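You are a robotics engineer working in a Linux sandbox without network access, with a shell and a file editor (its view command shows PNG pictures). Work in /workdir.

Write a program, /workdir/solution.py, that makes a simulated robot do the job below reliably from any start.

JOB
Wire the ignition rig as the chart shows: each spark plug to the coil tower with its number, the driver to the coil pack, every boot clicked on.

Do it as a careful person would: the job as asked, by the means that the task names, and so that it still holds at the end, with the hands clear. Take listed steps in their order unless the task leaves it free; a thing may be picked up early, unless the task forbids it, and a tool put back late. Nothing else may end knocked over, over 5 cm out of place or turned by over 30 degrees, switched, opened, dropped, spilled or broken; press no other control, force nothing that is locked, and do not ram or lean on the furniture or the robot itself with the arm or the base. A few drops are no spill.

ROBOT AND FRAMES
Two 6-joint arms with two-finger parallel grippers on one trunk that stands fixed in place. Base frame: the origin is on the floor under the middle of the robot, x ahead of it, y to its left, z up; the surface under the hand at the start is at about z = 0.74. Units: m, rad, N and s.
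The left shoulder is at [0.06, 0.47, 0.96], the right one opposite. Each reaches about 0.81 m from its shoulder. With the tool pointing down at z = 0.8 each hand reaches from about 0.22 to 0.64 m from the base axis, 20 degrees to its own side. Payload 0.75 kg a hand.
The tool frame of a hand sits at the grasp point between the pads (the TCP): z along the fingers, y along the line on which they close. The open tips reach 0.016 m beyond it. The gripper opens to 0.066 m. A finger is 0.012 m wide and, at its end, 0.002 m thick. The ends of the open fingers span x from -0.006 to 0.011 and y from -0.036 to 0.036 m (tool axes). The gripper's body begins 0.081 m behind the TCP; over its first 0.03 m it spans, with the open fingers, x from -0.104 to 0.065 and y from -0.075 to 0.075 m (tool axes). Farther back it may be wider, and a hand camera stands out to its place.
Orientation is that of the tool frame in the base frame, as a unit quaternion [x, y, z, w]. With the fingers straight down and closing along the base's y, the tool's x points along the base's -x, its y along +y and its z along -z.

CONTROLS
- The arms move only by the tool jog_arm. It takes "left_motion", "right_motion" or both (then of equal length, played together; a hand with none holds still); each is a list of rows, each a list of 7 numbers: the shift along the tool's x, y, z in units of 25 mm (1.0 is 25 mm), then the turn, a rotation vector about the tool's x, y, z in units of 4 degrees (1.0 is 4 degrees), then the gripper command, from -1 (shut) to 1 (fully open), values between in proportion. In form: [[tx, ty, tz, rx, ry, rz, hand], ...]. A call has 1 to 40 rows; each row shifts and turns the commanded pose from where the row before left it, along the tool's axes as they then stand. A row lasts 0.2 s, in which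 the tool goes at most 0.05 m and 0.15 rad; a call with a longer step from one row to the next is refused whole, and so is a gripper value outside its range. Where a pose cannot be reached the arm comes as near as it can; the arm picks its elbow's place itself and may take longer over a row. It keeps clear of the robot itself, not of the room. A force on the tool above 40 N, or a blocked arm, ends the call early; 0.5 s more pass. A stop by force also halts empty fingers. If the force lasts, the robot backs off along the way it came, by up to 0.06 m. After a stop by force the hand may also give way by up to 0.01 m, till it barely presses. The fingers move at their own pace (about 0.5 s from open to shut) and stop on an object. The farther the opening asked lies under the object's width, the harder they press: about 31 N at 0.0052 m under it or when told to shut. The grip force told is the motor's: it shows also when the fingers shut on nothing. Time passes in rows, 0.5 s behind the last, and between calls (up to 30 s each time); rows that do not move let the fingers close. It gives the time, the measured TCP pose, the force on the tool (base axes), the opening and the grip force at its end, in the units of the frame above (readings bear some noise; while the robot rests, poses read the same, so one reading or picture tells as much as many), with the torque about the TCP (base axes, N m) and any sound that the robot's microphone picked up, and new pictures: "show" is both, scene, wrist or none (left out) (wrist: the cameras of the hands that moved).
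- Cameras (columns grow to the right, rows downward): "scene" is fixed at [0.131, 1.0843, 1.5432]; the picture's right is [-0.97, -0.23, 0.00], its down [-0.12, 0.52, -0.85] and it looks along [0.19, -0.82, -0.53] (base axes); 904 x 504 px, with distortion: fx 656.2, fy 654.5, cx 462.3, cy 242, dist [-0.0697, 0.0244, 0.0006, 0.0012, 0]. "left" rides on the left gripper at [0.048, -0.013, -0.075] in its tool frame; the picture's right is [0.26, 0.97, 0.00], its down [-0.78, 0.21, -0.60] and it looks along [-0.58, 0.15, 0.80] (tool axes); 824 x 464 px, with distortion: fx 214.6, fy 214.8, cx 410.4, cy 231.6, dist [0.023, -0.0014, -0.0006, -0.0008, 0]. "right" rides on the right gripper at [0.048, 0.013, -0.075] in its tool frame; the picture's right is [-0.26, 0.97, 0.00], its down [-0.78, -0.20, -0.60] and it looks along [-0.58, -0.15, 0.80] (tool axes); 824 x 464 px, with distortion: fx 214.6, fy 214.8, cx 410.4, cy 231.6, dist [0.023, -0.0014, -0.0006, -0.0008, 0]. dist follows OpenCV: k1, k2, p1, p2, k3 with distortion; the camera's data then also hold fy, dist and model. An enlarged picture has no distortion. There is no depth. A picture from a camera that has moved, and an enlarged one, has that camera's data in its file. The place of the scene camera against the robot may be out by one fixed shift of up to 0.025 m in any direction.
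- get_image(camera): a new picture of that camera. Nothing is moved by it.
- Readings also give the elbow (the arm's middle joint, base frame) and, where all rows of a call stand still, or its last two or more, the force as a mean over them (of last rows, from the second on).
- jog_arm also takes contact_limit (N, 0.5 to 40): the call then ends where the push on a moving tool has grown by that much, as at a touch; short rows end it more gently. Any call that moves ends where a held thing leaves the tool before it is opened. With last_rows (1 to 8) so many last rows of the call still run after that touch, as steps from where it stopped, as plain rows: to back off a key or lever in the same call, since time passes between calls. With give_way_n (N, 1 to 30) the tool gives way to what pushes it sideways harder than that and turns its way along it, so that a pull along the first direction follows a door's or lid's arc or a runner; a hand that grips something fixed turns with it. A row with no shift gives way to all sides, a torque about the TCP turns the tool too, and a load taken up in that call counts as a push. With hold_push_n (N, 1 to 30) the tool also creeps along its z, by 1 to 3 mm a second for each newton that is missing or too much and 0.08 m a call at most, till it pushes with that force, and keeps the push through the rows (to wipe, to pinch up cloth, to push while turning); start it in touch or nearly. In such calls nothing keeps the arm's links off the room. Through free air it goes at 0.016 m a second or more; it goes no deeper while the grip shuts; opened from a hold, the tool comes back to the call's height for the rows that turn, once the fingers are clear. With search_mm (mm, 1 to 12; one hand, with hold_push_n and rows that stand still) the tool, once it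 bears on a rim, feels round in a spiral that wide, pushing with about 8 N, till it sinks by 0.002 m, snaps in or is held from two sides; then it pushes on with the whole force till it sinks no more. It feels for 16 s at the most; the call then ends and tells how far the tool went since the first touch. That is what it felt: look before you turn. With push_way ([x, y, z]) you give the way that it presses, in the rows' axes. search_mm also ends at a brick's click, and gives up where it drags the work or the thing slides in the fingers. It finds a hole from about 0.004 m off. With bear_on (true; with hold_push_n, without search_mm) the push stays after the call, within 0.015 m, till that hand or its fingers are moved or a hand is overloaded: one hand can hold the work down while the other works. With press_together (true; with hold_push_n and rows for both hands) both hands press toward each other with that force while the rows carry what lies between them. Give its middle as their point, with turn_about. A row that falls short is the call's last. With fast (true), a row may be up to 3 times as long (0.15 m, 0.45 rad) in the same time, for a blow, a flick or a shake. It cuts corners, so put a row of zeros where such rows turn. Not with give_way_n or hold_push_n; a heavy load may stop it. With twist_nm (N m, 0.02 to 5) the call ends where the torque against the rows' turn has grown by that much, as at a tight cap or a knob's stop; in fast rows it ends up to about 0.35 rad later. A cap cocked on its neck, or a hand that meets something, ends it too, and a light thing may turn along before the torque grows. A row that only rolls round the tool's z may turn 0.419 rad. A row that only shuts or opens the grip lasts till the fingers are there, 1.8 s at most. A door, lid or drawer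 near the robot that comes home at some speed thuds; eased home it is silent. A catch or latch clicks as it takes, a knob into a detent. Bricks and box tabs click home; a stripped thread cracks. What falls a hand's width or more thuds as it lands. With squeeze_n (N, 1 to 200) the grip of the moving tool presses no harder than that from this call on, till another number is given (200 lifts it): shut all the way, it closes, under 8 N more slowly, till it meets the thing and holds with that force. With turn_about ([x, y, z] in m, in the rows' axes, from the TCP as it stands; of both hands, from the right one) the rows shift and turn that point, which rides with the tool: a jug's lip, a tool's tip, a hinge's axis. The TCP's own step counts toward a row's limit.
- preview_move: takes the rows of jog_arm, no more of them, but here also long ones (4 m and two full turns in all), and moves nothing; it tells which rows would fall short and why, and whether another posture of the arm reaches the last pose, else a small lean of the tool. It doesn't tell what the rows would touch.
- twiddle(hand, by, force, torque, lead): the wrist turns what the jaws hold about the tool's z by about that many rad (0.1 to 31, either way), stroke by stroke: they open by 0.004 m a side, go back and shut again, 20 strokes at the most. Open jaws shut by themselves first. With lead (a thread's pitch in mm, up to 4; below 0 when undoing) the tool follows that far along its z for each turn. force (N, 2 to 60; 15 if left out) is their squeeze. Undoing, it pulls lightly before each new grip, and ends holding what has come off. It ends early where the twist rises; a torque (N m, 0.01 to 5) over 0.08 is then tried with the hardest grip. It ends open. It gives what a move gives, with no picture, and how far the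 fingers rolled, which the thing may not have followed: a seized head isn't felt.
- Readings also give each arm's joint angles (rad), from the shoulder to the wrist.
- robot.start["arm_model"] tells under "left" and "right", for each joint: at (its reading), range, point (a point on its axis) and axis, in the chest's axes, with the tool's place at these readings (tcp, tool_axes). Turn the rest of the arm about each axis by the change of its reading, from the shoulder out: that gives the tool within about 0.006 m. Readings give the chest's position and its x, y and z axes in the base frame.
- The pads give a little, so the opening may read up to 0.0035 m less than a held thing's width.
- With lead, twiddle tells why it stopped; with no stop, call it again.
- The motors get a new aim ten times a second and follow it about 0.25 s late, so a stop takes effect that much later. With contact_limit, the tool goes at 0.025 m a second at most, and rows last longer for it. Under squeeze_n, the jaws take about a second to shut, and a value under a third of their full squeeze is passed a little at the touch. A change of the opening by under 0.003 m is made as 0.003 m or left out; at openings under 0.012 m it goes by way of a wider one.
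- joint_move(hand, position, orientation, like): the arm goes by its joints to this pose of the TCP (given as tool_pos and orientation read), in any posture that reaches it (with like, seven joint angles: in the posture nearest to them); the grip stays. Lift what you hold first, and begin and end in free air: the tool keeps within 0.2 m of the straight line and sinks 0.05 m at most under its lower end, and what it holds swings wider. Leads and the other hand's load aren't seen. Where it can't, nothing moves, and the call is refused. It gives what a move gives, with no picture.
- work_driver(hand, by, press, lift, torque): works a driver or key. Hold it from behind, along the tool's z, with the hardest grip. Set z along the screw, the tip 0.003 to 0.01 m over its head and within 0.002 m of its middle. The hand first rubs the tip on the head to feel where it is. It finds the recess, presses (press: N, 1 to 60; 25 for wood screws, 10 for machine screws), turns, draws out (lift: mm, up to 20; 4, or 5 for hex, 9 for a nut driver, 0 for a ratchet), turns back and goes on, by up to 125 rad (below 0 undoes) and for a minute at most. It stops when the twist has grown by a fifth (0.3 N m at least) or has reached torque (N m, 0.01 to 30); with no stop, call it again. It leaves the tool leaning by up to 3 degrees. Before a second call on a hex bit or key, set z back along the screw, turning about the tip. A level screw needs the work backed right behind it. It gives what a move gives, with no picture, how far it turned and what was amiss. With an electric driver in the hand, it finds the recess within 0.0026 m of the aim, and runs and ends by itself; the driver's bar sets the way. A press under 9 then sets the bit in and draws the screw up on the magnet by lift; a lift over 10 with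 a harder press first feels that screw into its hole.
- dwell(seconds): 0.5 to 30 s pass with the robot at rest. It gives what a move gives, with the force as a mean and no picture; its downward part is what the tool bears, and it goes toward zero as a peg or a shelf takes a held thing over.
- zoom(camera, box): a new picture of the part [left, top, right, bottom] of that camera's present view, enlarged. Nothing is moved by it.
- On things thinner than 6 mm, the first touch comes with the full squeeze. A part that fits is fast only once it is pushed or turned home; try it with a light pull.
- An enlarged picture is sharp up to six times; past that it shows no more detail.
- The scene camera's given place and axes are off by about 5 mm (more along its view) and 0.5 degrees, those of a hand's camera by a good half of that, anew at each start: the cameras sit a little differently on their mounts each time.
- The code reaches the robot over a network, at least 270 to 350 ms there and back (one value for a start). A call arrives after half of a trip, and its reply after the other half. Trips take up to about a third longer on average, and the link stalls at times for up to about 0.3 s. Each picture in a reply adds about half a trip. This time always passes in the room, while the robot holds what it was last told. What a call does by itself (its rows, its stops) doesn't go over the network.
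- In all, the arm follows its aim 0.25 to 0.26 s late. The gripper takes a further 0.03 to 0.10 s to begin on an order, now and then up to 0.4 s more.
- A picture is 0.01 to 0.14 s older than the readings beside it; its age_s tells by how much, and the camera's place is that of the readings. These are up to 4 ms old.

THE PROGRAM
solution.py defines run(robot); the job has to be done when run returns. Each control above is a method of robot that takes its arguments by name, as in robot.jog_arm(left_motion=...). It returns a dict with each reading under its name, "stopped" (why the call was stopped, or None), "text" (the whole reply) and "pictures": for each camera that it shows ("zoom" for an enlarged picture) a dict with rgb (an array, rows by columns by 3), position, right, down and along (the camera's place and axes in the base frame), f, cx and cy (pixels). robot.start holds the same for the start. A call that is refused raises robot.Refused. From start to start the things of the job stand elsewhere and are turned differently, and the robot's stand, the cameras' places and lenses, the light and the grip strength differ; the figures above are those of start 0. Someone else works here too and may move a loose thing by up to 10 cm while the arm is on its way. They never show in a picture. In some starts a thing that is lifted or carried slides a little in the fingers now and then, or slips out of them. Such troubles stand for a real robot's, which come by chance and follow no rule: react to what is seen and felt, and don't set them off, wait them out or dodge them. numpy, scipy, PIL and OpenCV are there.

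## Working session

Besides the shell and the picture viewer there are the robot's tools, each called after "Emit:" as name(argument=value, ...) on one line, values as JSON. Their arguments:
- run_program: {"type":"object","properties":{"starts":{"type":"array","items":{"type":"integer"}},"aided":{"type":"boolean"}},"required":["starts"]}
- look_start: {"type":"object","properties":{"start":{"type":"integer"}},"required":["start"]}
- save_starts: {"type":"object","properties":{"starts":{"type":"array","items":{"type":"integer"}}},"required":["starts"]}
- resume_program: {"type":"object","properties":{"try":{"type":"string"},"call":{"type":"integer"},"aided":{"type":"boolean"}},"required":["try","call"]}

Start 0 reads:
time_s: 0.0
left_tool_pos: [0.3295, 0.1303, 1.0062]
left_orientation: [0.001, 1.0, 0.006, -0.004]
left_wrist_force: [0.2, -0.3, -0.6]
left_torque: [0.01, -0.06, 0.01]
left_grip_width: 0.066
left_gripper_force: 0.1
left_joint angles: [0.901, 0.271, 0.0, 1.389, 0.0, 1.496, 0.899]
left_elbow: [0.1461, 0.362, 1.233]
right_tool_pos: [0.3134, -0.1651, 1.0675]
right_orientation: [-0.001, 1.0, -0.003, -0.003]
right_wrist_force: [0.4, 0.1, -0.5]
right_torque: [-0.02, 0.0, -0.01]
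right_grip_width: 0.066
right_gripper_force: 0.1
right_joint angles: [0.876, 0.133, 0.0, 1.377, 0.002, 1.639, 0.874]
right_elbow: [0.123, -0.3941, 1.249]
chest position: [-0.0001, 0.0001, 0.9599]
chest axes: [[1.0, 0.0, 0.0], [0.0, 1.0, 0.0], [0.0, 0.0, 1.0]]
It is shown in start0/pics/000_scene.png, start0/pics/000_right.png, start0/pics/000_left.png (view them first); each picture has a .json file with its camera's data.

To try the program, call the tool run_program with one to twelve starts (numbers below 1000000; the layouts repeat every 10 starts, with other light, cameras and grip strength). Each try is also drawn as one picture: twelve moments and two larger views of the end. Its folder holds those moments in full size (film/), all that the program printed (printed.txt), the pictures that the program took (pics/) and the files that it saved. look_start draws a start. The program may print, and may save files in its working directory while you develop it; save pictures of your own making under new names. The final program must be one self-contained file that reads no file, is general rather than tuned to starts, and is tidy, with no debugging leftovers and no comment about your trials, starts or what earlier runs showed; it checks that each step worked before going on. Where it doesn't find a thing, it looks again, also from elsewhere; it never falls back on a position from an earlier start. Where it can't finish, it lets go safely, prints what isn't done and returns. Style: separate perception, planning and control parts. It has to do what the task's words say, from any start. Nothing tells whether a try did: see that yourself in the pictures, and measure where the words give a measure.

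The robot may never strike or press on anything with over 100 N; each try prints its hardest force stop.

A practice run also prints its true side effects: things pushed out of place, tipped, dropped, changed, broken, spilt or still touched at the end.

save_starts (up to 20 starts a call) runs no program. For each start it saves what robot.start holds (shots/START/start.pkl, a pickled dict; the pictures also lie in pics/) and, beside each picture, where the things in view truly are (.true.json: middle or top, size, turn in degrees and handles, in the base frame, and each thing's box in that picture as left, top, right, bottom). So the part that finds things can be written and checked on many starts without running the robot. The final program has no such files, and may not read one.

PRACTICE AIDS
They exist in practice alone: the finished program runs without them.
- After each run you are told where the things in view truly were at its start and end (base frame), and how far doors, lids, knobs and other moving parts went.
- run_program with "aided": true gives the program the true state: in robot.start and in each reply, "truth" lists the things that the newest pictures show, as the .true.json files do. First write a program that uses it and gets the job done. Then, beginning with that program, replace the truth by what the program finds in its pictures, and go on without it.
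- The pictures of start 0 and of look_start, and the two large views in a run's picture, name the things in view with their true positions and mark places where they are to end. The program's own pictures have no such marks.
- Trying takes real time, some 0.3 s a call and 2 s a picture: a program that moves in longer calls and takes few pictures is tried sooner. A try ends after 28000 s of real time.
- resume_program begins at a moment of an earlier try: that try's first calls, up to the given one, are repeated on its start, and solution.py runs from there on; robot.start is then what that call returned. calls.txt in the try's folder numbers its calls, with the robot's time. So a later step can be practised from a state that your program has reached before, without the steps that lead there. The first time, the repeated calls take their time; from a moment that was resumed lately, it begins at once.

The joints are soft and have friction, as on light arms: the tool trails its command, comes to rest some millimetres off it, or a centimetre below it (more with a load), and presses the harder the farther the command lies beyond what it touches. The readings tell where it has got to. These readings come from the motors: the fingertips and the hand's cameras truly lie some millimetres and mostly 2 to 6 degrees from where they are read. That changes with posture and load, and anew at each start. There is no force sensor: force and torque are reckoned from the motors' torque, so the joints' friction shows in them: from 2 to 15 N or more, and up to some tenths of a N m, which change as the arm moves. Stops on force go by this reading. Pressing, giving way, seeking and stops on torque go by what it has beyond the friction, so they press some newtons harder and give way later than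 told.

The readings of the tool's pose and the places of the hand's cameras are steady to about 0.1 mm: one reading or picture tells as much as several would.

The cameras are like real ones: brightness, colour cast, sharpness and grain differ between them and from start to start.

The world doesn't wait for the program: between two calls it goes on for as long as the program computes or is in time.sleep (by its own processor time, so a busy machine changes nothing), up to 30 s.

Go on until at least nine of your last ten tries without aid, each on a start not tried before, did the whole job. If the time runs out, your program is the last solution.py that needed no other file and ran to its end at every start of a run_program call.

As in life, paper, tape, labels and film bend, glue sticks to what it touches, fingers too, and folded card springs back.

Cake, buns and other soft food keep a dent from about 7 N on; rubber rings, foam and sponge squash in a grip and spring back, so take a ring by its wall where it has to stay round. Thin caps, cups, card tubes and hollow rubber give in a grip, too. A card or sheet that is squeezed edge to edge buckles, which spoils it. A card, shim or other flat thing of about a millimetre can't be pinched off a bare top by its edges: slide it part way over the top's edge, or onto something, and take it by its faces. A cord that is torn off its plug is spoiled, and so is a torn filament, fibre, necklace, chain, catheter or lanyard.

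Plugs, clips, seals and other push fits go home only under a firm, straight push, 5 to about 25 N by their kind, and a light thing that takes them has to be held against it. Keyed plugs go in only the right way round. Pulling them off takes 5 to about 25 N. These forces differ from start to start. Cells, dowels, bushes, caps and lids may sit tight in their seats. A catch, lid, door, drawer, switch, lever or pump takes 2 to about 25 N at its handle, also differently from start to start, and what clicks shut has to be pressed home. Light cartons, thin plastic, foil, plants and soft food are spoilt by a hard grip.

```bash
cd /workdir; ls -laR . | head -50; cat start0/pics/*.json; nproc; free -g; python3 -c "import cv2, numpy, scipy, PIL; print(cv2.__version__, numpy.__version__, scipy.__version__, PIL.__version__)"; python3 --version; pip list 2>/dev/null
```

```text
.:
total 16
drwxr-xr-x  4 agent agent 4096 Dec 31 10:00 .
drwxr-xr-x 22 root  root  4096 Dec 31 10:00 ..
drwxr-xr-x  2 agent agent 4096 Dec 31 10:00 pics
drwxr-xr-x  3 agent agent 4096 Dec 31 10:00 start0

./pics:
total 8
drwxr-xr-x 2 agent agent 4096 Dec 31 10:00 .
drwxr-xr-x 4 agent agent 4096 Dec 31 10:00 ..

./start0:
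total 12
drwxr-xr-x 3 agent agent 4096 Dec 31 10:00 .
drwxr-xr-x 4 agent agent 4096 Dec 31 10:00 ..
drwxr-xr-x 2 agent agent 4096 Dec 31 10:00 pics

./start0/pics:
total 1836
drwxr-xr-x 2 agent agent   4096 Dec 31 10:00 .
drwxr-xr-x 3 agent agent   4096 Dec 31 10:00 ..
-rw-r--r-- 1 agent agent    275 Jan  1  1970 000_left.json
-rw-r--r-- 1 agent agent 602970 Jan  1  1970 000_left.png
-rw-r--r-- 1 agent agent    277 Jan  1  1970 000_right.json
-rw-r--r-- 1 agent agent 578738 Jan  1  1970 000_right.png
-rw-r--r-- 1 agent agent    275 Jan  1  1970 000_scene.json
-rw-r--r-- 1 agent agent 668469 Jan  1  1970 000_scene.png
{"position": [0.2821, 0.116, 1.0806], "right": [-0.2539, 0.9672, 0.0125], "down": [0.781, 0.1973, 0.5926], "along": [0.5708, 0.1601, -0.8054], "f": 214.6, "cx": 410.4, "cy": 231.6, "fy": 214.8, "dist": [0.023, -0.0014, -0.0006, -0.0008, 0], "model": "radial", "age_s": 0.103}{"position": [0.2647, -0.1516, 1.1427], "right": [0.2554, 0.9668, -0.008], "down": [0.7797, -0.201, 0.593], "along": [0.5716, -0.1577, -0.8051], "f": 214.6, "cx": 410.4, "cy": 231.6, "fy": 214.8, "dist": [0.023, -0.0014, -0.0006, -0.0008, 0], "model": "radial", "age_s": 0.086}{"position": [0.131, 1.0843, 1.5432], "right": [-0.973, -0.2306, 0.0], "down": [-0.1232, 0.5199, -0.8453], "along": [0.1949, -0.8225, -0.5343], "f": 656.2, "cx": 462.3, "cy": 242.0, "fy": 654.5, "dist": [-0.0697, 0.0244, 0.0006, 0.0012, 0], "model": "radial", "age_s": 0.101}2
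               total        used        free      shared  buff/cache   available
Mem:               3           0           3           0           0           3
Swap:              0           0           0
4.12.0 2.3.5 1.16.1 12.3.0
Python 3.13.15
```

View /workdir/start0/pics/000_scene.png

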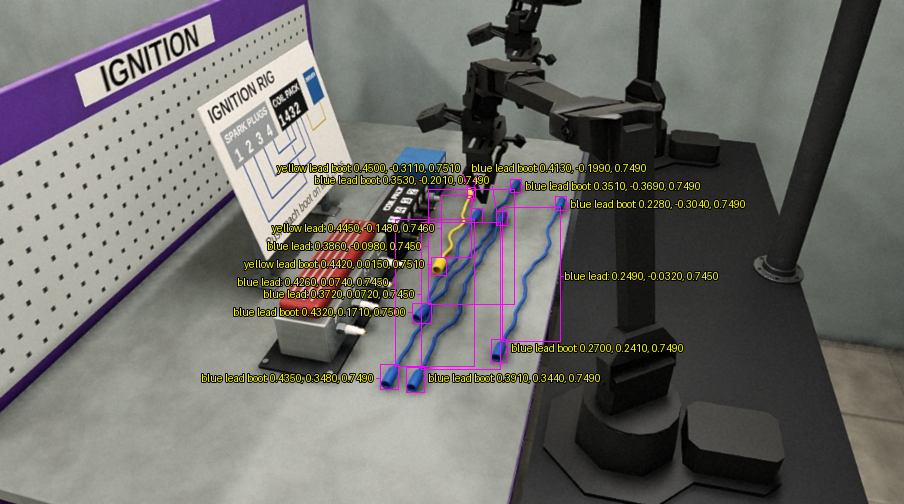

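View /workdir/start0/pics/000_right.png

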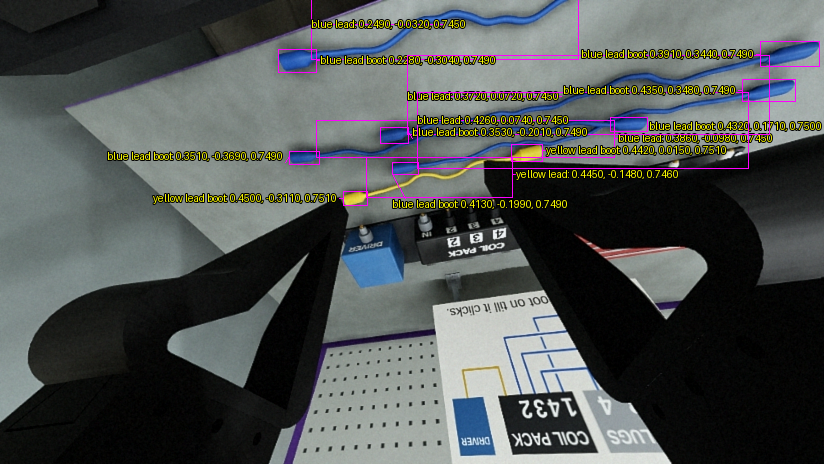

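View /workdir/start0/pics/000_left.png

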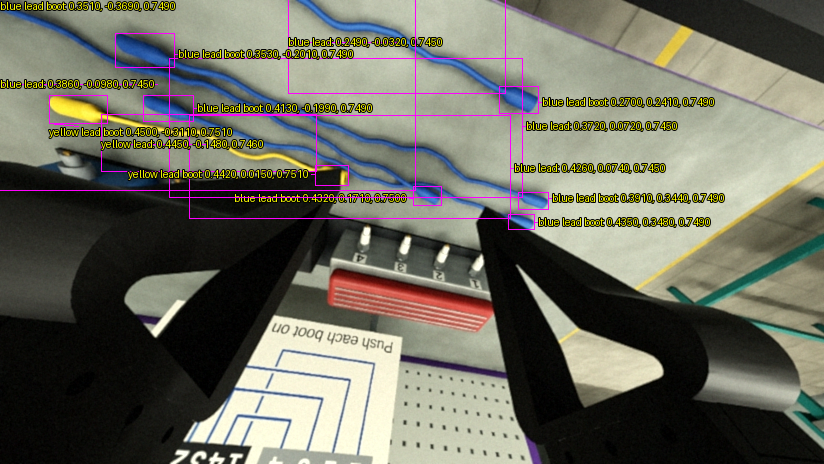

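Emit:
save_starts(starts=[0,1,2,3,4,5,6,7,8,9,10,11,12,13,14,15,16,17,18,19])

```text
shots/0: start.pkl, pics/000_scene.true.json, pics/000_right.true.json, pics/000_left.true.json
shots/1: start.pkl, pics/000_scene.true.json, pics/000_right.true.json, pics/000_left.true.json
shots/2: start.pkl, pics/000_scene.true.json, pics/000_right.true.json, pics/000_left.true.json
shots/3: start.pkl, pics/000_scene.true.json, pics/000_right.true.json, pics/000_left.true.json
shots/4: start.pkl, pics/000_scene.true.json, pics/000_right.true.json, pics/000_left.true.json
shots/5: start.pkl, pics/000_scene.true.json, pics/000_right.true.json, pics/000_left.true.json
shots/6: start.pkl, pics/000_scene.true.json, pics/000_right.true.json, pics/000_left.true.json
shots/7: start.pkl, pics/000_scene.true.json, pics/000_right.true.json, pics/000_left.true.json
shots/8: start.pkl, pics/000_scene.true.json, pics/000_right.true.json, pics/000_left.true.json
shots/9: start.pkl, pics/000_scene.true.json, pics/000_right.true.json, pics/000_left.true.json
shots/10: start.pkl, pics/000_scene.true.json, pics/000_right.true.json, pics/000_left.true.json
shots/11: start.pkl, pics/000_scene.true.json, pics/000_right.true.json, pics/000_left.true.json
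shots/12: start.pkl, pics/000_scene.true.json, pics/000_right.true.json, pics/000_left.true.json
shots/13: start.pkl, pics/000_scene.true.json, pics/000_right.true.json, pics/000_left.true.json
shots/14: start.pkl, pics/000_scene.true.json, pics/000_right.true.json, pics/000_left.true.json
shots/15: start.pkl, pics/000_scene.true.json, pics/000_right.true.json, pics/000_left.true.json
shots/16: start.pkl, pics/000_scene.true.json, pics/000_right.true.json, pics/000_left.true.json
shots/17: start.pkl, pics/000_scene.true.json, pics/000_right.true.json, pics/000_left.true.json
shots/18: start.pkl, pics/000_scene.true.json, pics/000_right.true.json, pics/000_left.true.json
shots/19: start.pkl, pics/000_scene.true.json, pics/000_right.true.json, pics/000_left.true.json
```

```bash
cd /workdir; ls -R shots | head -40; cat shots/0/pics/*scene*.true.json
```

```text
shots:
0
1
10
11
12
13
14
15
16
17
18
19
2
3
4
5
6
7
8
9

shots/0:
pics
start.pkl

shots/0/pics:
000_left.json
000_left.png
000_left.true.json
000_right.json
000_right.png
000_right.true.json
000_scene.json
000_scene.png
000_scene.true.json

shots/1:
pics
start.pkl
{"time_s": 0.0, "things": [{"name": "blue lead", "centre": [0.249, -0.032, 0.745], "corners": [[0.269, 0.22, 0.749], [0.269, 0.22, 0.749], [0.23, -0.283, 0.749], [0.23, -0.283, 0.749]], "top_z": 0.75, "box": [502, 207, 560, 341]}, {"name": "blue lead boot", "centre": [0.27, 0.241, 0.749], "size": [0.019, 0.019, 0.046], "yaw": -4.0, "tilt": 90, "foot_top_z": [0.74, 0.759], "box": [491, 339, 507, 362]}, {"name": "blue lead boot", "centre": [0.228, -0.304, 0.749], "size": [0.019, 0.019, 0.046], "yaw": 175.0, "tilt": 90, "foot_top_z": [0.74, 0.759], "box": [555, 196, 566, 210]}, {"name": "blue lead", "centre": [0.386, -0.098, 0.745], "corners": [[0.427, 0.15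, 0.75], [0.427, 0.15, 0.75], [0.354, -0.348, 0.749], [0.354, -0.348, 0.749]], "top_z": 0.751, "box": [428, 189, 514, 304]}, {"name": "blue lead boot", "centre": [0.432, 0.171, 0.75], "size": [0.019, 0.019, 0.046], "yaw": 176.0, "tilt": 89, "foot_top_z": [0.739, 0.76], "box": [412, 303, 431, 323]}, {"name": "blue lead boot", "centre": [0.351, -0.369, 0.749], "size": [0.019, 0.019, 0.046], "yaw": -6.0, "tilt": 90, "foot_top_z": [0.74, 0.759], "box": [510, 179, 521, 192]}, {"name": "blue lead", "centre": [0.372, 0.072, 0.745], "corners": [[0.389, 0.323, 0.749], [0.389, 0.323, 0.749], [0.355, -0.18, 0.749], [0.355, -0.18, 0.749]], "top_z": 0.75, "box": [421, 222, 500, 369]}, {"name": "blue lead boot", "centre": [0.391, 0.344, 0.749], "size": [0.019, 0.019, 0.046], "yaw": -4.0, "tilt": 90, "foot_top_z": [0.74, 0.759], "box": [406, 367, 424, 392]}, {"name": "blue lead boot", "centre": [0.353, -0.201, 0.749], "size": [0.019, 0.019, 0.046], "yaw": 176.0, "tilt": 90, "foot_top_z": [0.74, 0.759], "box": [496, 211, 507, 225]}, {"name": "blue lead", "centre": [0.426, 0.074, 0.745], "corners": [[0.416, -0.178, 0.749], [0.434, 0.327, 0.749], [0.434, 0.327, 0.749], [0.416, -0.178, 0.749]], "top_z": 0.75, "box": [395, 219, 474, 366]}, {"name": "blue lead boot", "centre": [0.435, 0.348, 0.749], "size": [0.019, 0.019, 0.046], "yaw": -2.0, "tilt": 90, "foot_top_z": [0.74, 0.759], "box": [380, 364, 398, 389]}, {"name": "blue lead boot", "centre": [0.413, -0.199, 0.749], "size": [0.019, 0.019, 0.046], "yaw": 171.0, "tilt": 90, "foot_top_z": [0.74, 0.759], "box": [471, 208, 482, 222]}, {"name": "yellow lead", "centre": [0.445, -0.148, 0.746], "corners": [[0.449, -0.29, 0.751], [0.442, -0.006, 0.751], [0.442, -0.006, 0.751], [0.449, -0.29, 0.751]], "top_z": 0.752, "box": [441, 195, 471, 257]},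 {"name": "yellow lead boot", "centre": [0.442, 0.015, 0.751], "size": [0.023, 0.023, 0.046], "yaw": -179.0, "tilt": 90, "foot_top_z": [0.74, 0.763], "box": [431, 257, 446, 275]}, {"name": "yellow lead boot", "centre": [0.45, -0.311, 0.751], "size": [0.023, 0.023, 0.046], "yaw": -179.0, "tilt": 90, "foot_top_z": [0.74, 0.763], "box": [467, 187, 475, 198]}]}
```

```bash
cd /workdir; mkdir -p view; cat > tools.py <<'E'
import cv2, numpy as np
def sheet(ims, cols, out, scale=1.0):
    ims=[cv2.imread(i) if isinstance(i,str) else i for i in ims]
    ims=[cv2.resize(i,None,fx=scale,fy=scale,interpolation=cv2.INTER_AREA if scale<1 else cv2.INTER_CUBIC) if scale!=1 else i for i in ims]
    h=max(i.shape[0] for i in ims); w=max(i.shape[1] for i in ims)
    rows=(len(ims)+cols-1)//cols
    S=np.zeros((rows*h,cols*w,3),np.uint8)
    for k,i in enumerate(ims):
        r,c=divmod(k,cols); S[r*h:r*h+i.shape[0],c*w:c*w+i.shape[1]]=i
    cv2.imwrite(out,S)
E
python3 -c "
from tools import *
import pickle
sheet([cv2.imread(f'shots/{i}/pics/000_scene.png')[20:460,130:660] for i in range(1,10)],3,'view/a.jpg')
s=pickle.load(open('shots/0/start.pkl','rb'))
for k,v in s.items():
    if k!='pictures': print(k,v)
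print({k:v for k,v in s['pictures']['left'].items() if k!='rgb'})
for i in range(20):
    s=pickle.load(open(f'shots/{i}/start.pkl','rb'))
    print(i,s['pictures']['scene']['position'],s['pictures']['scene']['along'],s['pictures']['scene']['f'],s['pictures']['left']['f'],s['left_tool_pos'],s['right_tool_pos'],s.get('chest position'))
"
```

```text
stopped None
text time_s: 0.0
left_tool_pos: [0.3295, 0.1303, 1.0062]
left_orientation: [0.001, 1.0, 0.006, -0.004]
left_wrist_force: [0.2, -0.3, -0.6]
left_torque: [0.01, -0.06, 0.01]
left_grip_width: 0.066
left_gripper_force: 0.1
left_joint angles: [0.901, 0.271, 0.0, 1.389, 0.0, 1.496, 0.899]
left_elbow: [0.1461, 0.362, 1.233]
right_tool_pos: [0.3134, -0.1651, 1.0675]
right_orientation: [-0.001, 1.0, -0.003, -0.003]
right_wrist_force: [0.4, 0.1, -0.5]
right_torque: [-0.02, 0.0, -0.01]
right_grip_width: 0.066
right_gripper_force: 0.1
right_joint angles: [0.876, 0.133, 0.0, 1.377, 0.002, 1.639, 0.874]
right_elbow: [0.123, -0.3941, 1.249]
chest position: [-0.0001, 0.0001, 0.9599]
chest axes: [[1.0, 0.0, 0.0], [0.0, 1.0, 0.0], [0.0, 0.0, 1.0]]
time_s 0.0
left_tool_pos [0.3295, 0.1303, 1.0062]
left_orientation [0.001, 1.0, 0.006, -0.004]
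left_wrist_force [0.2, -0.3, -0.6]
left_torque [0.01, -0.06, 0.01]
left_grip_width 0.066
left_gripper_force 0.1
left_joint angles [0.901, 0.271, 0.0, 1.389, 0.0, 1.496, 0.899]
left_elbow [0.1461, 0.362, 1.233]
right_tool_pos [0.3134, -0.1651, 1.0675]
right_orientation [-0.001, 1.0, -0.003, -0.003]
right_wrist_force [0.4, 0.1, -0.5]
right_torque [-0.02, 0.0, -0.01]
right_grip_width 0.066
right_gripper_force 0.1
right_joint angles [0.876, 0.133, 0.0, 1.377, 0.002, 1.639, 0.874]
right_elbow [0.123, -0.3941, 1.249]
chest position [-0.0001, 0.0001, 0.9599]
chest axes [[1.0, 0.0, 0.0], [0.0, 1.0, 0.0], [0.0, 0.0, 1.0]]
arm_model {'left': {'at': [0.90007, 0.27122, 0.0, 1.38963, -0.00017, 1.49522, 0.89832], 'range': [[-3.05433, 3.05433], [-1.81514, 1.22173], [0.0, 0.0], [0.03491, 3.10669], [-3.05433, 3.05433], [-1.8326, 2.19911], [-3.05433, 3.05433]], 'point': [[0.06, 0.47, -0.048], [0.06, 0.47, 0.0], [0.06, 0.47, 0.0], [0.1456, 0.3621, 0.2731], [0.2694, 0.206, 0.2551], [0.3313, 0.128, 0.246], [0.3304, 0.1292, 0.1413]], 'axis': [[0.0, 0.0, -1.0], [0.7834, 0.6216, 0.0], [0.0, 0.0, 0.0], [0.7834, 0.6216, 0.0], [-0.619, 0.7802, 0.0901], [0.7834, 0.6216, 0.0002], [0.0089, -0.0115, 0.9999]], 'slides': [False, False, False, False, False, False, False], 'tcp': [0.3296, 0.1303, 0.0463], 'tool_axes': [[-1.0, 0.001, 0.0081], [0.0011, 0.9999, 0.0115], [-0.0081, 0.0115, -0.9999]]}, 'right': {'at': [0.87668, 0.13352, 0.0, 1.37776, 0.00192, 1.63974, 0.87441], 'range': [[-3.05433, 3.05433], [-1.81514, 1.22173], [0.0, 0.0], [0.03491, 3.10669], [-3.05433, 3.05433], [-1.8326, 2.19911], [-3.05433, 3.05433]], 'point': [[0.06, -0.47, -0.0481], [0.06, -0.47, 0.0], [0.06, -0.47, 0.0], [0.1233, -0.3939, 0.2894], [0.251, -0.2405, 0.3013], [0.3149, -0.1638, 0.3072], [0.3141, -0.1644, 0.2025]], 'axis': [[0.0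, 0.0, 1.0], [-0.7686, 0.6397, 0.0], [0.0, 0.0, 0.0], [-0.7686, 0.6397, 0.0], [0.6385, 0.7673, 0.0595], [-0.7687, 0.6396, 0.0019], [-0.0074, -0.006, -1.0]], 'slides': [False, False, False, False, False, False, False], 'tcp': [0.3135, -0.165, 0.1075], 'tool_axes': [[-1.0, -0.0017, 0.0066], [-0.0017, 1.0, -0.006], [-0.0066, -0.006, -1.0]]}}
{'position': array([0.2821, 0.116 , 1.0806]), 'right': array([-0.2539,  0.9672,  0.0125]), 'down': array([0.781 , 0.1973, 0.5926]), 'along': array([ 0.5708,  0.1601, -0.8054]), 'f': 214.6, 'cx': 410.4, 'cy': 231.6, 'fy': 214.8, 'dist': array([ 0.023 , -0.0014, -0.0006, -0.0008,  0.    ]), 'model': 'radial', 'age_s': 0.103}
0 [0.131  1.0843 1.5432] [ 0.1949 -0.8225 -0.5343] 656.2 214.6 [0.3295, 0.1303, 1.0062] [0.3134, -0.1651, 1.0675] [-0.0001, 0.0001, 0.9599]
1 [-0.426   0.9583  2.0924] [ 0.4902 -0.5136 -0.7042] 656.2 214.6 [0.3594, 0.2141, 1.0636] [0.2801, -0.0751, 1.0808] [0.0, -0.0001, 0.9599]
2 [0.1235 0.7496 1.43  ] [ 0.2605 -0.7405 -0.6195] 532.6 214.6 [0.343, 0.0885, 1.0399] [0.3061, -0.1778, 1.0787] [-0.0001, 0.0, 0.96]
3 [0.2507 0.719  1.5517] [ 0.2486 -0.6275 -0.7379] 532.3 214.6 [0.3255, 0.1381, 1.0069] [0.3437, -0.0841, 1.006] [-0.0001, 0.0, 0.9602]
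4 [ 0.2969 -0.5527  1.6341] [ 0.1393  0.5593 -0.8172] 512.0 214.6 [0.3253, 0.1396, 1.0067] [0.2751, -0.0915, 1.069] [-0.0001, -0.0001, 0.96]
5 [ 0.275  -0.6483  1.5399] [ 0.117   0.6613 -0.7409] 523.6 214.6 [0.3745, 0.1863, 1.0075] [0.3286, -0.1319, 1.0568] [-0.0001, 0.0, 0.9598]
6 [0.1134 0.6852 1.4961] [ 0.4144 -0.6219 -0.6644] 572.2 214.6 [0.2639, 0.1211, 1.097] [0.3207, -0.1504, 1.031] [0.0001, -0.0001, 0.9597]
7 [0.094  0.6743 1.9417] [ 0.2568 -0.5231 -0.8126] 656.2 214.6 [0.3345, 0.1165, 1.007] [0.3491, -0.23, 1.0503] [0.0, -0.0001, 0.9601]
8 [ 0.2828 -0.7938  1.4841] [ 0.1099  0.7012 -0.7044] 503.3 214.6 [0.2786, 0.0814, 1.0573] [0.2751, -0.2229, 1.1322] [0.0001, -0.0001, 0.96]
9 [0.1559 0.7635 1.4762] [ 0.3306 -0.6726 -0.662 ] 537.4 214.6 [0.3158, 0.1609, 1.0949] [0.3275, -0.1342, 1.0362] [0.0, 0.0001, 0.9598]
10 [0.1489 0.8216 1.8788] [ 0.1791 -0.6016 -0.7785] 656.2 214.6 [0.3364, 0.1105, 1.0061] [0.3294, -0.1287, 1.0069] [0.0001, 0.0001, 0.96]
11 [0.0845 0.7285 1.4874] [ 0.412  -0.6197 -0.668 ] 535.4 214.6 [0.3013, 0.1867, 1.1105] [0.2722, -0.1003, 1.0805] [-0.0001, -0.0001, 0.9601]
12 [ 0.095  -0.7179  1.4564] [ 0.4603  0.6249 -0.6306] 552.2 214.6 [0.2666, 0.1146, 1.0782] [0.2677, -0.1109, 1.0814] [-0.0001, -0.0002, 0.9598]
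13 [ 0.301  -0.6931  1.4875] [ 0.2198  0.6909 -0.6887] 527.5 214.6 [0.3146, 0.1624, 1.0618] [0.3256, -0.139, 1.0606] [0.0001, 0.0001, 0.9599]
14 [0.2877 0.8216 1.4528] [ 0.1473 -0.7314 -0.6659] 497.4 214.6 [0.3044, 0.1816, 1.0749] [0.378, -0.1791, 1.0064] [0.0, 0.0, 0.96]
15 [0.1    0.7401 1.4738] [ 0.292  -0.7028 -0.6487] 569.9 214.6 [0.3289, 0.1327, 1.0553] [0.3233, -0.1444, 1.0466] [-0.0001, 0.0001, 0.9599]
16 [ 0.1412 -0.6841  1.9423] [ 0.2272  0.5141 -0.8271] 656.2 214.6 [0.3253, 0.1401, 1.0068] [0.3365, -0.1086, 1.0064] [-0.0001, -0.0002, 0.9599]
17 [0.3474 0.6976 1.4826] [ 0.1187 -0.7158 -0.6881] 526.0 214.6 [0.2827, 0.0662, 1.0827] [0.2863, -0.2087, 1.1171] [0.0001, 0.0001, 0.96]
18 [ 0.0987 -0.777   1.4446] [ 0.3155  0.701  -0.6395] 519.3 214.6 [0.2794, 0.0784, 1.0764] [0.4107, -0.2205, 1.0066] [0.0002, -0.0002, 0.96]
19 [0.193  0.8103 1.4207] [ 0.2437 -0.7573 -0.6059] 554.5 214.6 [0.2624, 0.1242, 1.0924] [0.3378, -0.105, 1.0066] [0.0001, 0.0001, 0.96]
```

View /workdir/view/a.jpg

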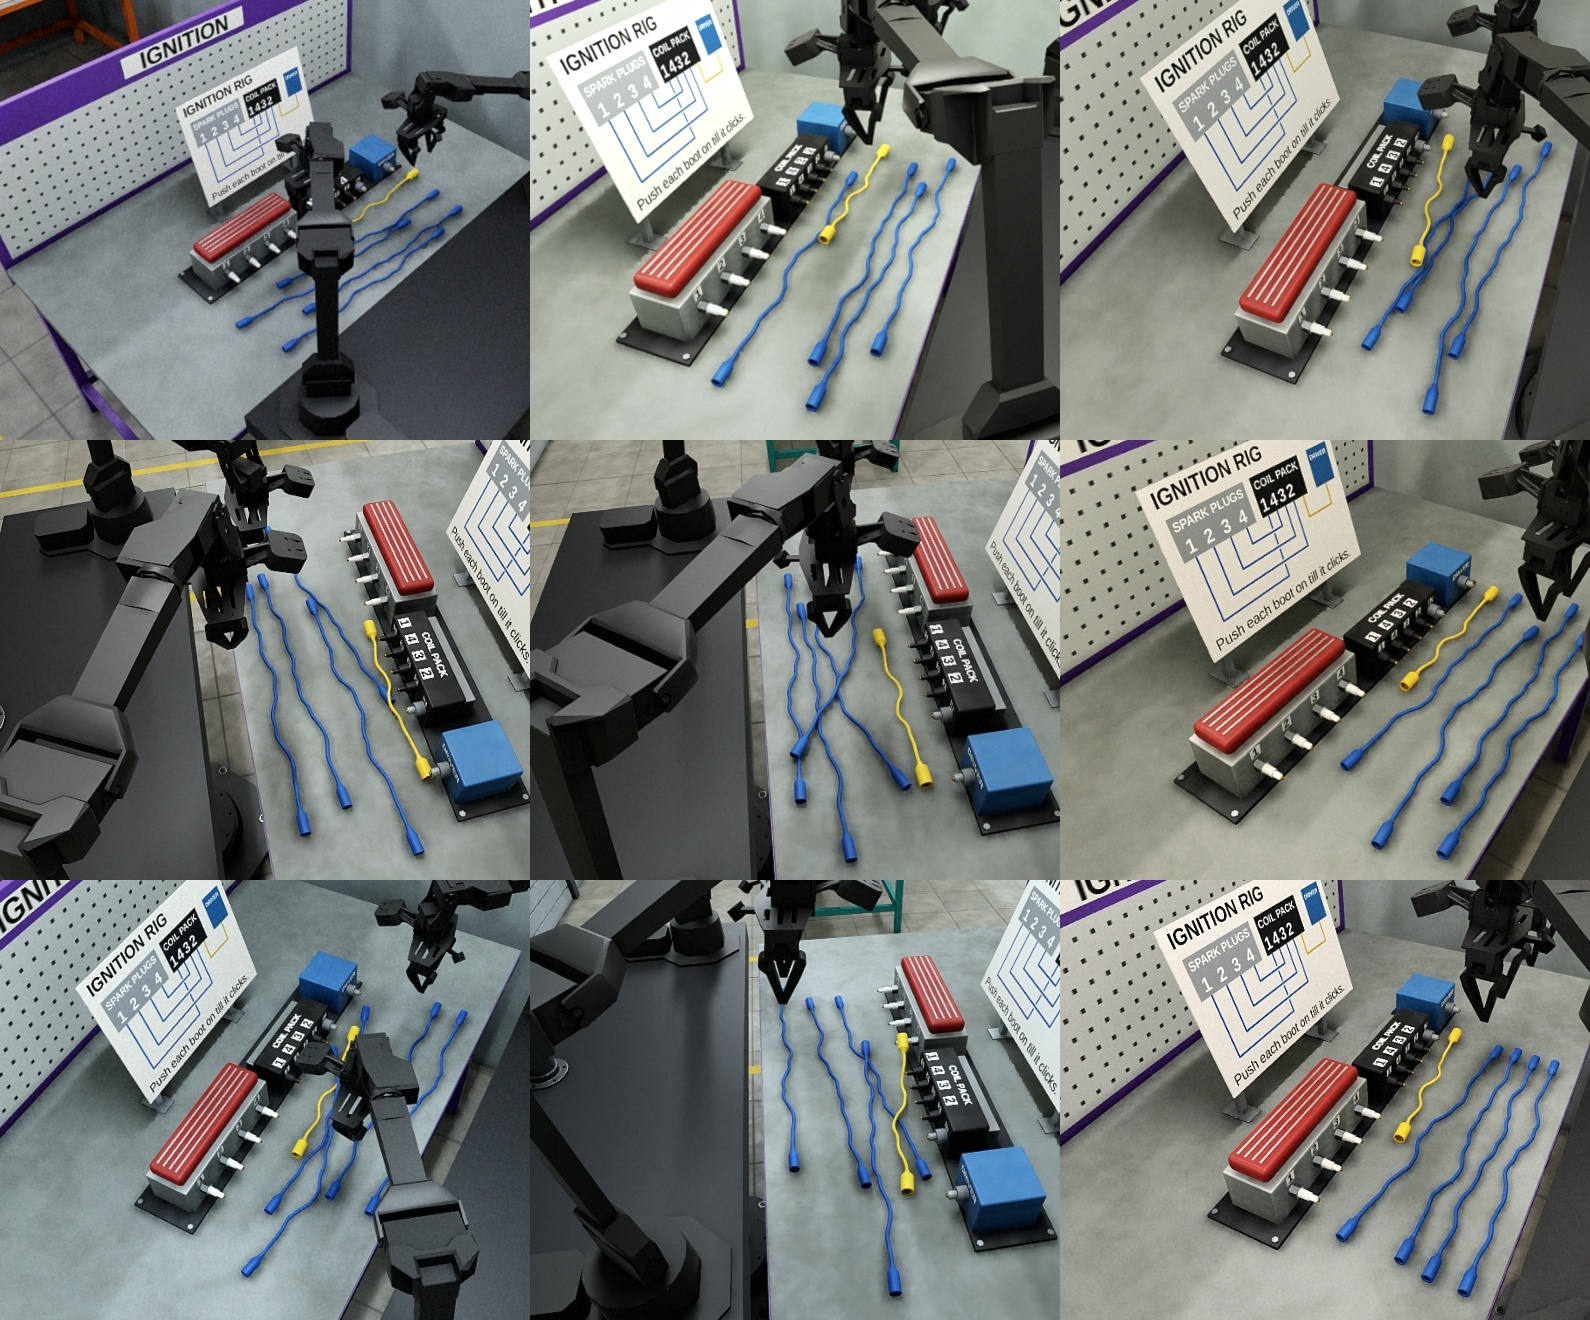

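```bash
cd /workdir; python3 -c "
import json
for i in range(20):
    names=set()
    for c in ['scene','left','right']:
        t=json.load(open(f'shots/{i}/pics/000_{c}.true.json'))
        names|={x['name'] for x in t['things']}
    t=json.load(open(f'shots/{i}/pics/000_scene.true.json'))
    print(i,[k for k in t if k not in('things','time_s')],names-{'blue lead','blue lead boot','yellow lead','yellow lead boot'},' '.join('%s(%.3f %.3f %.3f|%d)'%(x['name'][0],*x['centre'],x['yaw']) for x in t['things'] if 'boot' in x['name']))
"
python3 -c "
from tools import *
sheet([cv2.imread(f'shots/{i}/pics/000_scene.png')[20:480,130:660] for i in range(10,19)],3,'view/a.jpg')"
```

```text
0 [] set() b(0.270 0.241 0.749|-4) b(0.228 -0.304 0.749|175) b(0.432 0.171 0.750|176) b(0.351 -0.369 0.749|-6) b(0.391 0.344 0.749|-4) b(0.353 -0.201 0.749|176) b(0.435 0.348 0.749|-2) b(0.413 -0.199 0.749|171) y(0.442 0.015 0.751|-179) y(0.450 -0.311 0.751|-179)
1 [] set() b(0.282 0.372 0.749|-2) b(0.258 -0.173 0.749|177) b(0.327 0.260 0.749|-6) b(0.276 -0.284 0.749|175) b(0.414 0.406 0.749|-10) b(0.353 -0.137 0.749|173) b(0.436 0.247 0.749|-12) b(0.369 -0.294 0.749|175) y(0.464 0.008 0.751|-179) y(0.470 -0.318 0.751|-179)
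2 [] set() b(0.264 0.240 0.749|0) b(0.267 -0.306 0.749|180) b(0.319 0.362 0.749|-1) b(0.308 -0.184 0.749|179) b(0.347 0.289 0.749|0) b(0.347 -0.257 0.749|-180) b(0.467 0.372 0.749|0) b(0.466 -0.174 0.749|180) y(0.442 0.019 0.751|179) y(0.434 -0.307 0.751|179)
3 [] set() b(0.418 0.221 0.749|-6) b(0.353 -0.322 0.749|173) b(0.307 0.271 0.749|-5) b(0.265 -0.273 0.749|176) b(0.318 0.375 0.749|6) b(0.314 -0.169 0.749|172) b(0.443 0.309 0.749|-6) b(0.386 -0.234 0.749|173) y(0.432 0.114 0.751|-173) y(0.478 -0.209 0.751|-172)
4 [] set() b(0.310 0.272 0.749|1) b(0.316 -0.274 0.749|-180) b(0.346 0.298 0.749|5) b(0.394 -0.246 0.749|-175) b(0.392 0.464 0.749|15) b(0.530 -0.064 0.749|15) b(0.440 0.192 0.749|5) b(0.489 -0.352 0.749|-175) y(0.547 0.095 0.751|172) y(0.549 -0.231 0.751|8)
5 [] set() b(0.276 0.334 0.749|-2) b(0.252 -0.211 0.749|170) b(0.297 0.223 0.749|2) b(0.315 -0.323 0.749|-178) b(0.450 0.373 0.749|-2) b(0.261 -0.132 0.757|65) b(0.332 0.315 0.749|0) b(0.419 -0.218 0.749|-159) y(0.451 0.107 0.751|-179) y(0.459 -0.219 0.751|-179)
6 [] set() b(0.294 0.283 0.749|0) b(0.294 -0.263 0.749|180) b(0.335 0.202 0.749|1) b(0.348 -0.344 0.749|-179) b(0.501 0.234 0.749|-5) b(0.466 -0.311 0.749|179) b(0.381 0.321 0.749|6) b(0.392 -0.223 0.749|170) y(0.522 0.027 0.751|180) y(0.521 -0.299 0.751|-180)
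7 [] set() b(0.290 0.115 0.749|2) b(0.309 -0.431 0.749|-178) b(0.374 0.120 0.749|0) b(0.374 -0.427 0.749|-177) b(0.438 0.331 0.749|-11) b(0.529 -0.188 0.751|-98) b(0.465 0.201 0.749|-4) b(0.521 -0.337 0.749|-162) y(0.481 0.063 0.751|-179) y(0.517 -0.261 0.751|-171)
8 [] set() b(0.258 0.335 0.749|0) b(0.255 -0.211 0.749|179) b(0.436 0.078 0.751|-173) b(0.388 -0.466 0.749|174) b(0.328 0.277 0.749|5) b(0.374 -0.267 0.749|-175) b(0.402 0.273 0.749|3) b(0.481 -0.266 0.749|-174) y(0.506 0.019 0.802|38) y(0.448 -0.292 0.751|168)
9 [] set() b(0.243 0.351 0.749|1) b(0.254 -0.195 0.749|-179) b(0.299 0.354 0.749|0) b(0.297 -0.192 0.749|180) b(0.347 0.344 0.749|-1) b(0.339 -0.202 0.749|179) b(0.444 0.349 0.749|-6) b(0.383 -0.194 0.749|173) y(0.460 0.116 0.751|-175) y(0.486 -0.209 0.751|-175)
10 [] set() b(0.270 0.241 0.749|-4) b(0.228 -0.304 0.749|175) b(0.432 0.171 0.750|176) b(0.351 -0.369 0.749|-6) b(0.391 0.344 0.749|-4) b(0.353 -0.201 0.749|176) b(0.435 0.348 0.749|-2) b(0.413 -0.199 0.749|171) y(0.442 0.015 0.751|-179) y(0.450 -0.311 0.751|-179)
11 [] set() b(0.282 0.372 0.749|-2) b(0.258 -0.173 0.749|177) b(0.327 0.260 0.749|-6) b(0.276 -0.284 0.749|175) b(0.414 0.406 0.749|-10) b(0.353 -0.137 0.749|173) b(0.436 0.247 0.749|-12) b(0.369 -0.294 0.749|175) y(0.464 0.008 0.751|-179) y(0.470 -0.318 0.751|-179)
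12 [] set() b(0.264 0.240 0.749|0) b(0.267 -0.306 0.749|180) b(0.319 0.362 0.749|-1) b(0.308 -0.184 0.749|179) b(0.347 0.289 0.749|0) b(0.347 -0.257 0.749|-180) b(0.467 0.372 0.749|0) b(0.466 -0.174 0.749|180) y(0.442 0.019 0.751|179) y(0.434 -0.307 0.751|179)
13 [] set() b(0.418 0.221 0.749|-6) b(0.353 -0.322 0.749|173) b(0.307 0.271 0.749|-5) b(0.265 -0.273 0.749|176) b(0.318 0.375 0.749|6) b(0.314 -0.169 0.749|172) b(0.443 0.309 0.749|-6) b(0.386 -0.234 0.749|173) y(0.432 0.114 0.751|-173) y(0.478 -0.209 0.751|-172)
14 [] set() b(0.310 0.272 0.749|1) b(0.316 -0.274 0.749|-180) b(0.346 0.298 0.749|5) b(0.394 -0.246 0.749|-175) b(0.392 0.464 0.749|15) b(0.530 -0.064 0.749|15) b(0.440 0.192 0.749|5) b(0.489 -0.352 0.749|-175) y(0.547 0.095 0.751|172) y(0.549 -0.231 0.751|8)
15 [] set() b(0.276 0.334 0.749|-2) b(0.252 -0.211 0.749|170) b(0.297 0.223 0.749|2) b(0.315 -0.323 0.749|-178) b(0.450 0.373 0.749|-2) b(0.261 -0.132 0.757|65) b(0.332 0.315 0.749|0) b(0.419 -0.218 0.749|-159) y(0.451 0.107 0.751|-179) y(0.459 -0.219 0.751|-179)
16 [] set() b(0.293 0.283 0.749|0) b(0.295 -0.263 0.749|180) b(0.335 0.202 0.749|1) b(0.348 -0.344 0.749|-179) b(0.500 0.234 0.749|-5) b(0.466 -0.311 0.749|179) b(0.381 0.321 0.749|6) b(0.392 -0.223 0.749|170) y(0.522 0.027 0.751|180) y(0.521 -0.299 0.751|-180)
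17 [] set() b(0.290 0.115 0.749|2) b(0.309 -0.431 0.749|-178) b(0.374 0.120 0.749|0) b(0.374 -0.427 0.749|-177) b(0.438 0.331 0.749|-11) b(0.529 -0.188 0.751|-98) b(0.465 0.201 0.749|-4) b(0.521 -0.337 0.749|-162) y(0.481 0.063 0.751|-179) y(0.517 -0.261 0.751|-171)
18 [] set() b(0.258 0.335 0.749|0) b(0.255 -0.211 0.749|179) b(0.436 0.078 0.751|-173) b(0.388 -0.466 0.749|174) b(0.328 0.277 0.749|5) b(0.374 -0.267 0.749|-175) b(0.402 0.273 0.749|3) b(0.481 -0.266 0.749|-174) y(0.506 0.019 0.802|38) y(0.448 -0.292 0.751|168)
19 [] set() b(0.243 0.351 0.749|1) b(0.254 -0.195 0.749|-179) b(0.299 0.354 0.749|0) b(0.297 -0.192 0.749|180) b(0.347 0.344 0.749|-1) b(0.340 -0.202 0.749|179) b(0.444 0.349 0.749|-6) b(0.383 -0.194 0.749|173) y(0.460 0.116 0.751|-175) y(0.486 -0.209 0.751|-175)
```

View /workdir/view/a.jpg

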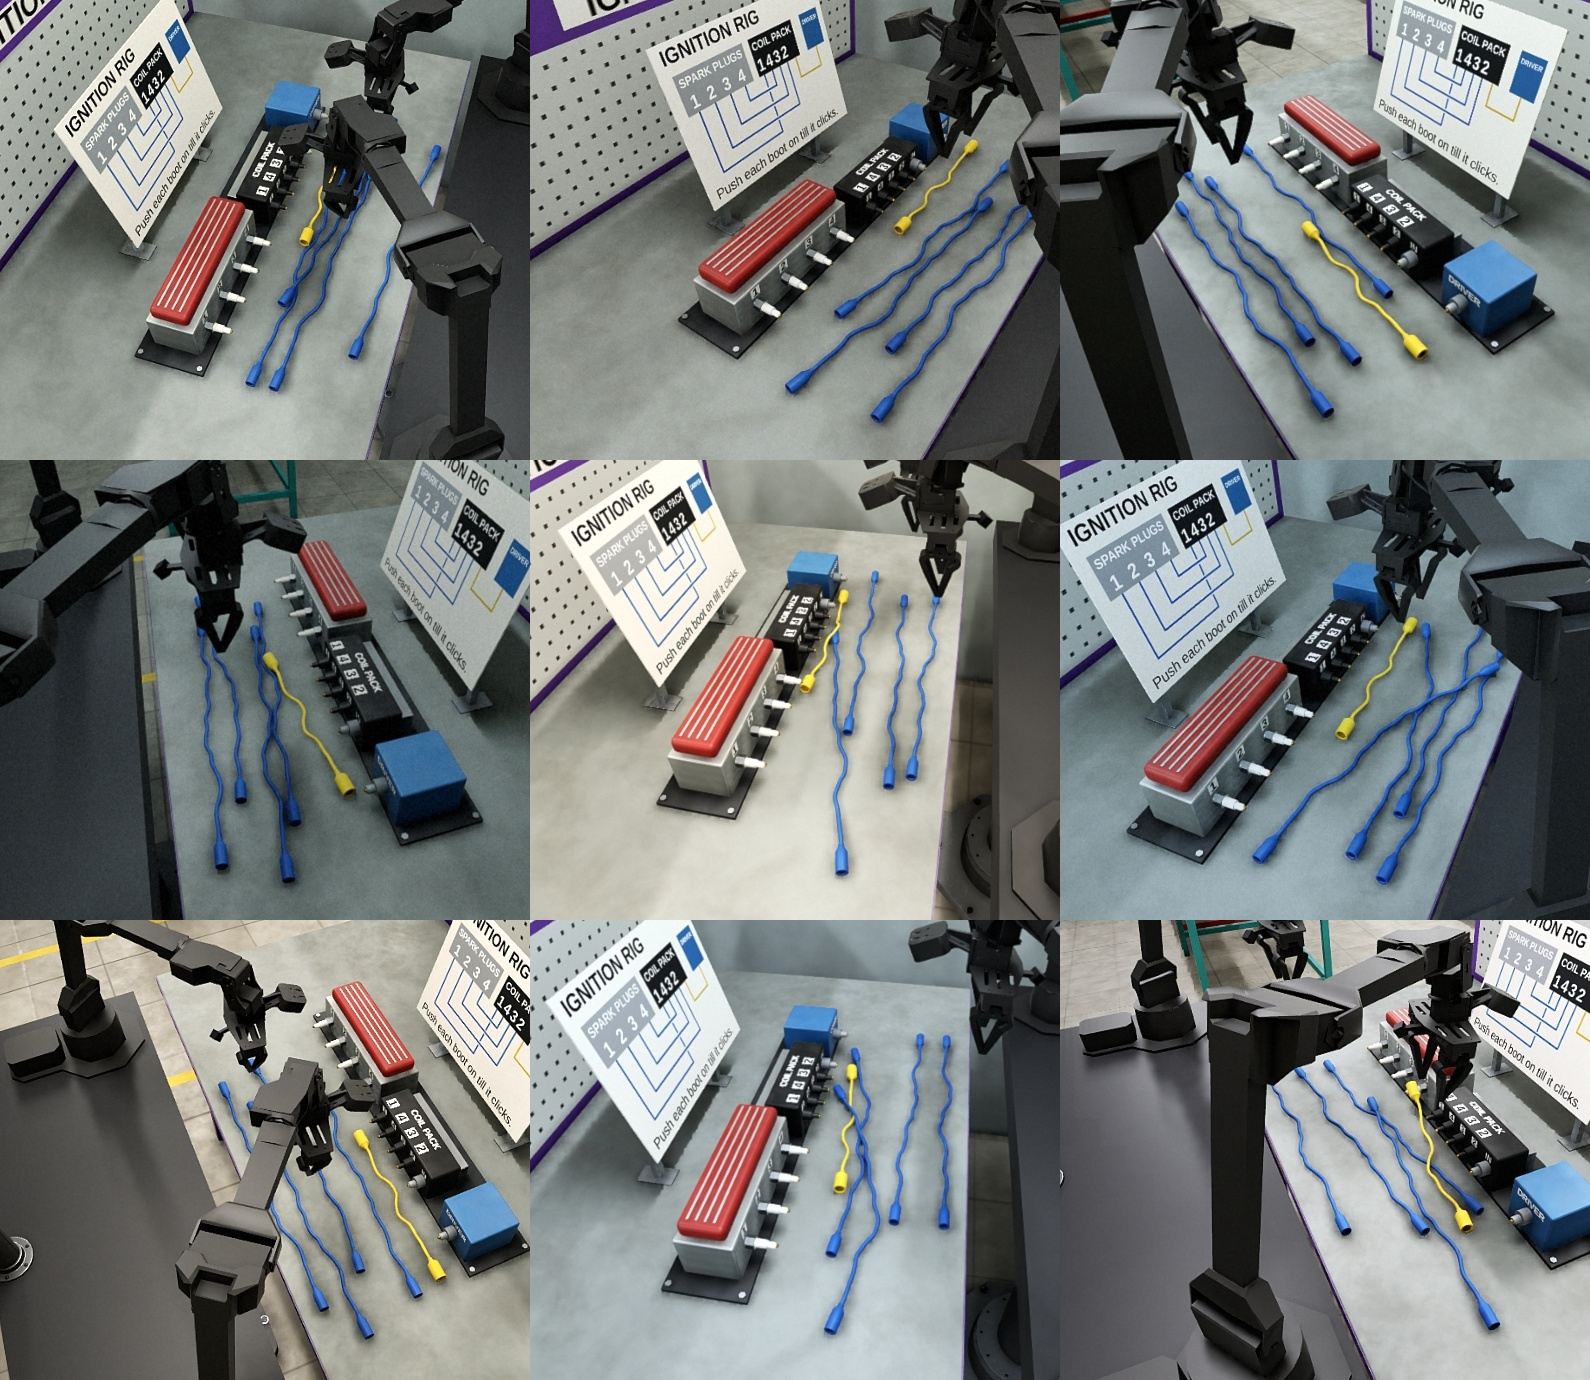

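```bash
cd /workdir; cat > solution.py <<'E'
import numpy as np, pickle, time
from scipy.spatial.transform import Rotation as Rot
def pose(r,h): return np.array(r[h+'_tool_pos']), Rot.from_quat(r[h+'_orientation']).as_matrix()
def rows(p0,R0,p1,R1,g,step=0.03,turn=0.12):
    w=Rot.from_matrix(R0.T@R1).as_rotvec()
    n=int(max(1,np.ceil(np.linalg.norm(p1-p0)/step),np.ceil(np.linalg.norm(w)/turn)))
    out=[];R=R0
    for i in range(n):
        out.append([*(R.T@(p1-p0)/n/0.025),*(np.degrees(w/n)/4),g]); R=R@Rot.from_rotvec(w/n).as_matrix()
    return [[float(v) for v in r] for r in out]
DOWN=np.diag([-1.,1,-1])
def ori(pitch,yaw=0,roll=0): return Rot.from_euler('ZXY',[yaw,roll,-pitch],degrees=True).as_matrix()@DOWN
def run(robot):
    r=robot.start
    cmd={h:pose(r,h) for h in('left','right')}
    def go(h,p,R,g=1,**k):
        p=np.array(p,float)
        r=robot.jog_arm(**{h+'_motion':rows(*cmd[h],p,R,g)},**k); cmd[h]=(p,R)
        pm,Rm=pose(r,h)
        print(h,p,'err mm',np.round((pm-p)*1e3,1),'deg',np.round(Rot.from_matrix(Rm@R.T).as_rotvec(degrees=True),2),r[h+'_wrist_force'],r['stopped'],r['time_s'])
        return r
    r=go('left',[0.33,0.35,1.0],ori(0)); print(r['text']); print(list(r))
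    for i in range(3): r=go('left',[0.33,0.35,1.0],ori(0))
    r=go('right',[0.33,-0.2,1.0],ori(0))
    r=go('right',[0.12,-0.15,1.0],ori(0),show='both')
    for b in [(380,120,530,204),(320,180,470,264),(220,240,370,324)]:
        r=robot.zoom(camera='scene',box=list(b))
    print(r['text'], {k:(v if k!='rgb' else v.shape) for k,v in r['pictures']['zoom'].items()})
    for p,R in [([0.40,-0.2,0.87],ori(30)),([0.44,-0.2,0.83],ori(30)),([0.44,-0.12,0.83],ori(30)),([0.44,-0.04,0.83],ori(30)),([0.44,-0.08,0.90],ori(0))]:
        r=go('right',p,R,show='wrist')
        r=robot.zoom(camera='right',box=[275,100,549,254])
    print(r['text'], {k:(v if k!='rgb' else v.shape) for k,v in r['pictures']['zoom'].items()})
    r=robot.zoom(camera='right',box=[0,0,824,464]); print(r['pictures']['zoom']['rgb'].shape)
    r=robot.zoom(camera='right',box=[300,100,500,300]); print(r['pictures']['zoom']['rgb'].shape)
    r=go('right',[0.33,-0.2,0.9],ori(0))
    for i in range(6): r=go('right',[0.33,-0.2+0.001*(i+1),0.9],ori(0))
    for i in range(6): r=go('right',[0.33,-0.194,0.9+0.001*(i+1)],ori(0))
    for i in range(6): r=go('right',[0.33,-0.194,0.906-0.002*(i+1)],ori(0))
    r=go('right',[0.33,-0.2,0.9],ori(0),g=-0.45)
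    r=go('right',[0.33,-0.2,0.9],ori(0),g=-0.45,show='both')
    for p,R in [([0.40,0.2,0.87],ori(30)),([0.44,0.26,0.83],ori(30)),([0.44,0.18,0.83],ori(30)),([0.44,0.1,0.83],ori(30)),([0.46,0.18,0.92],ori(0))]:
        r=go('left',p,R,show='wrist')
        r=robot.zoom(camera='left',box=[275,100,549,254])
    print(robot.preview_move(left_motion=rows(*cmd['left'],np.array([0.55,0,0.8]),ori(0),1))['text'])
E
```

```text
(no output)
```

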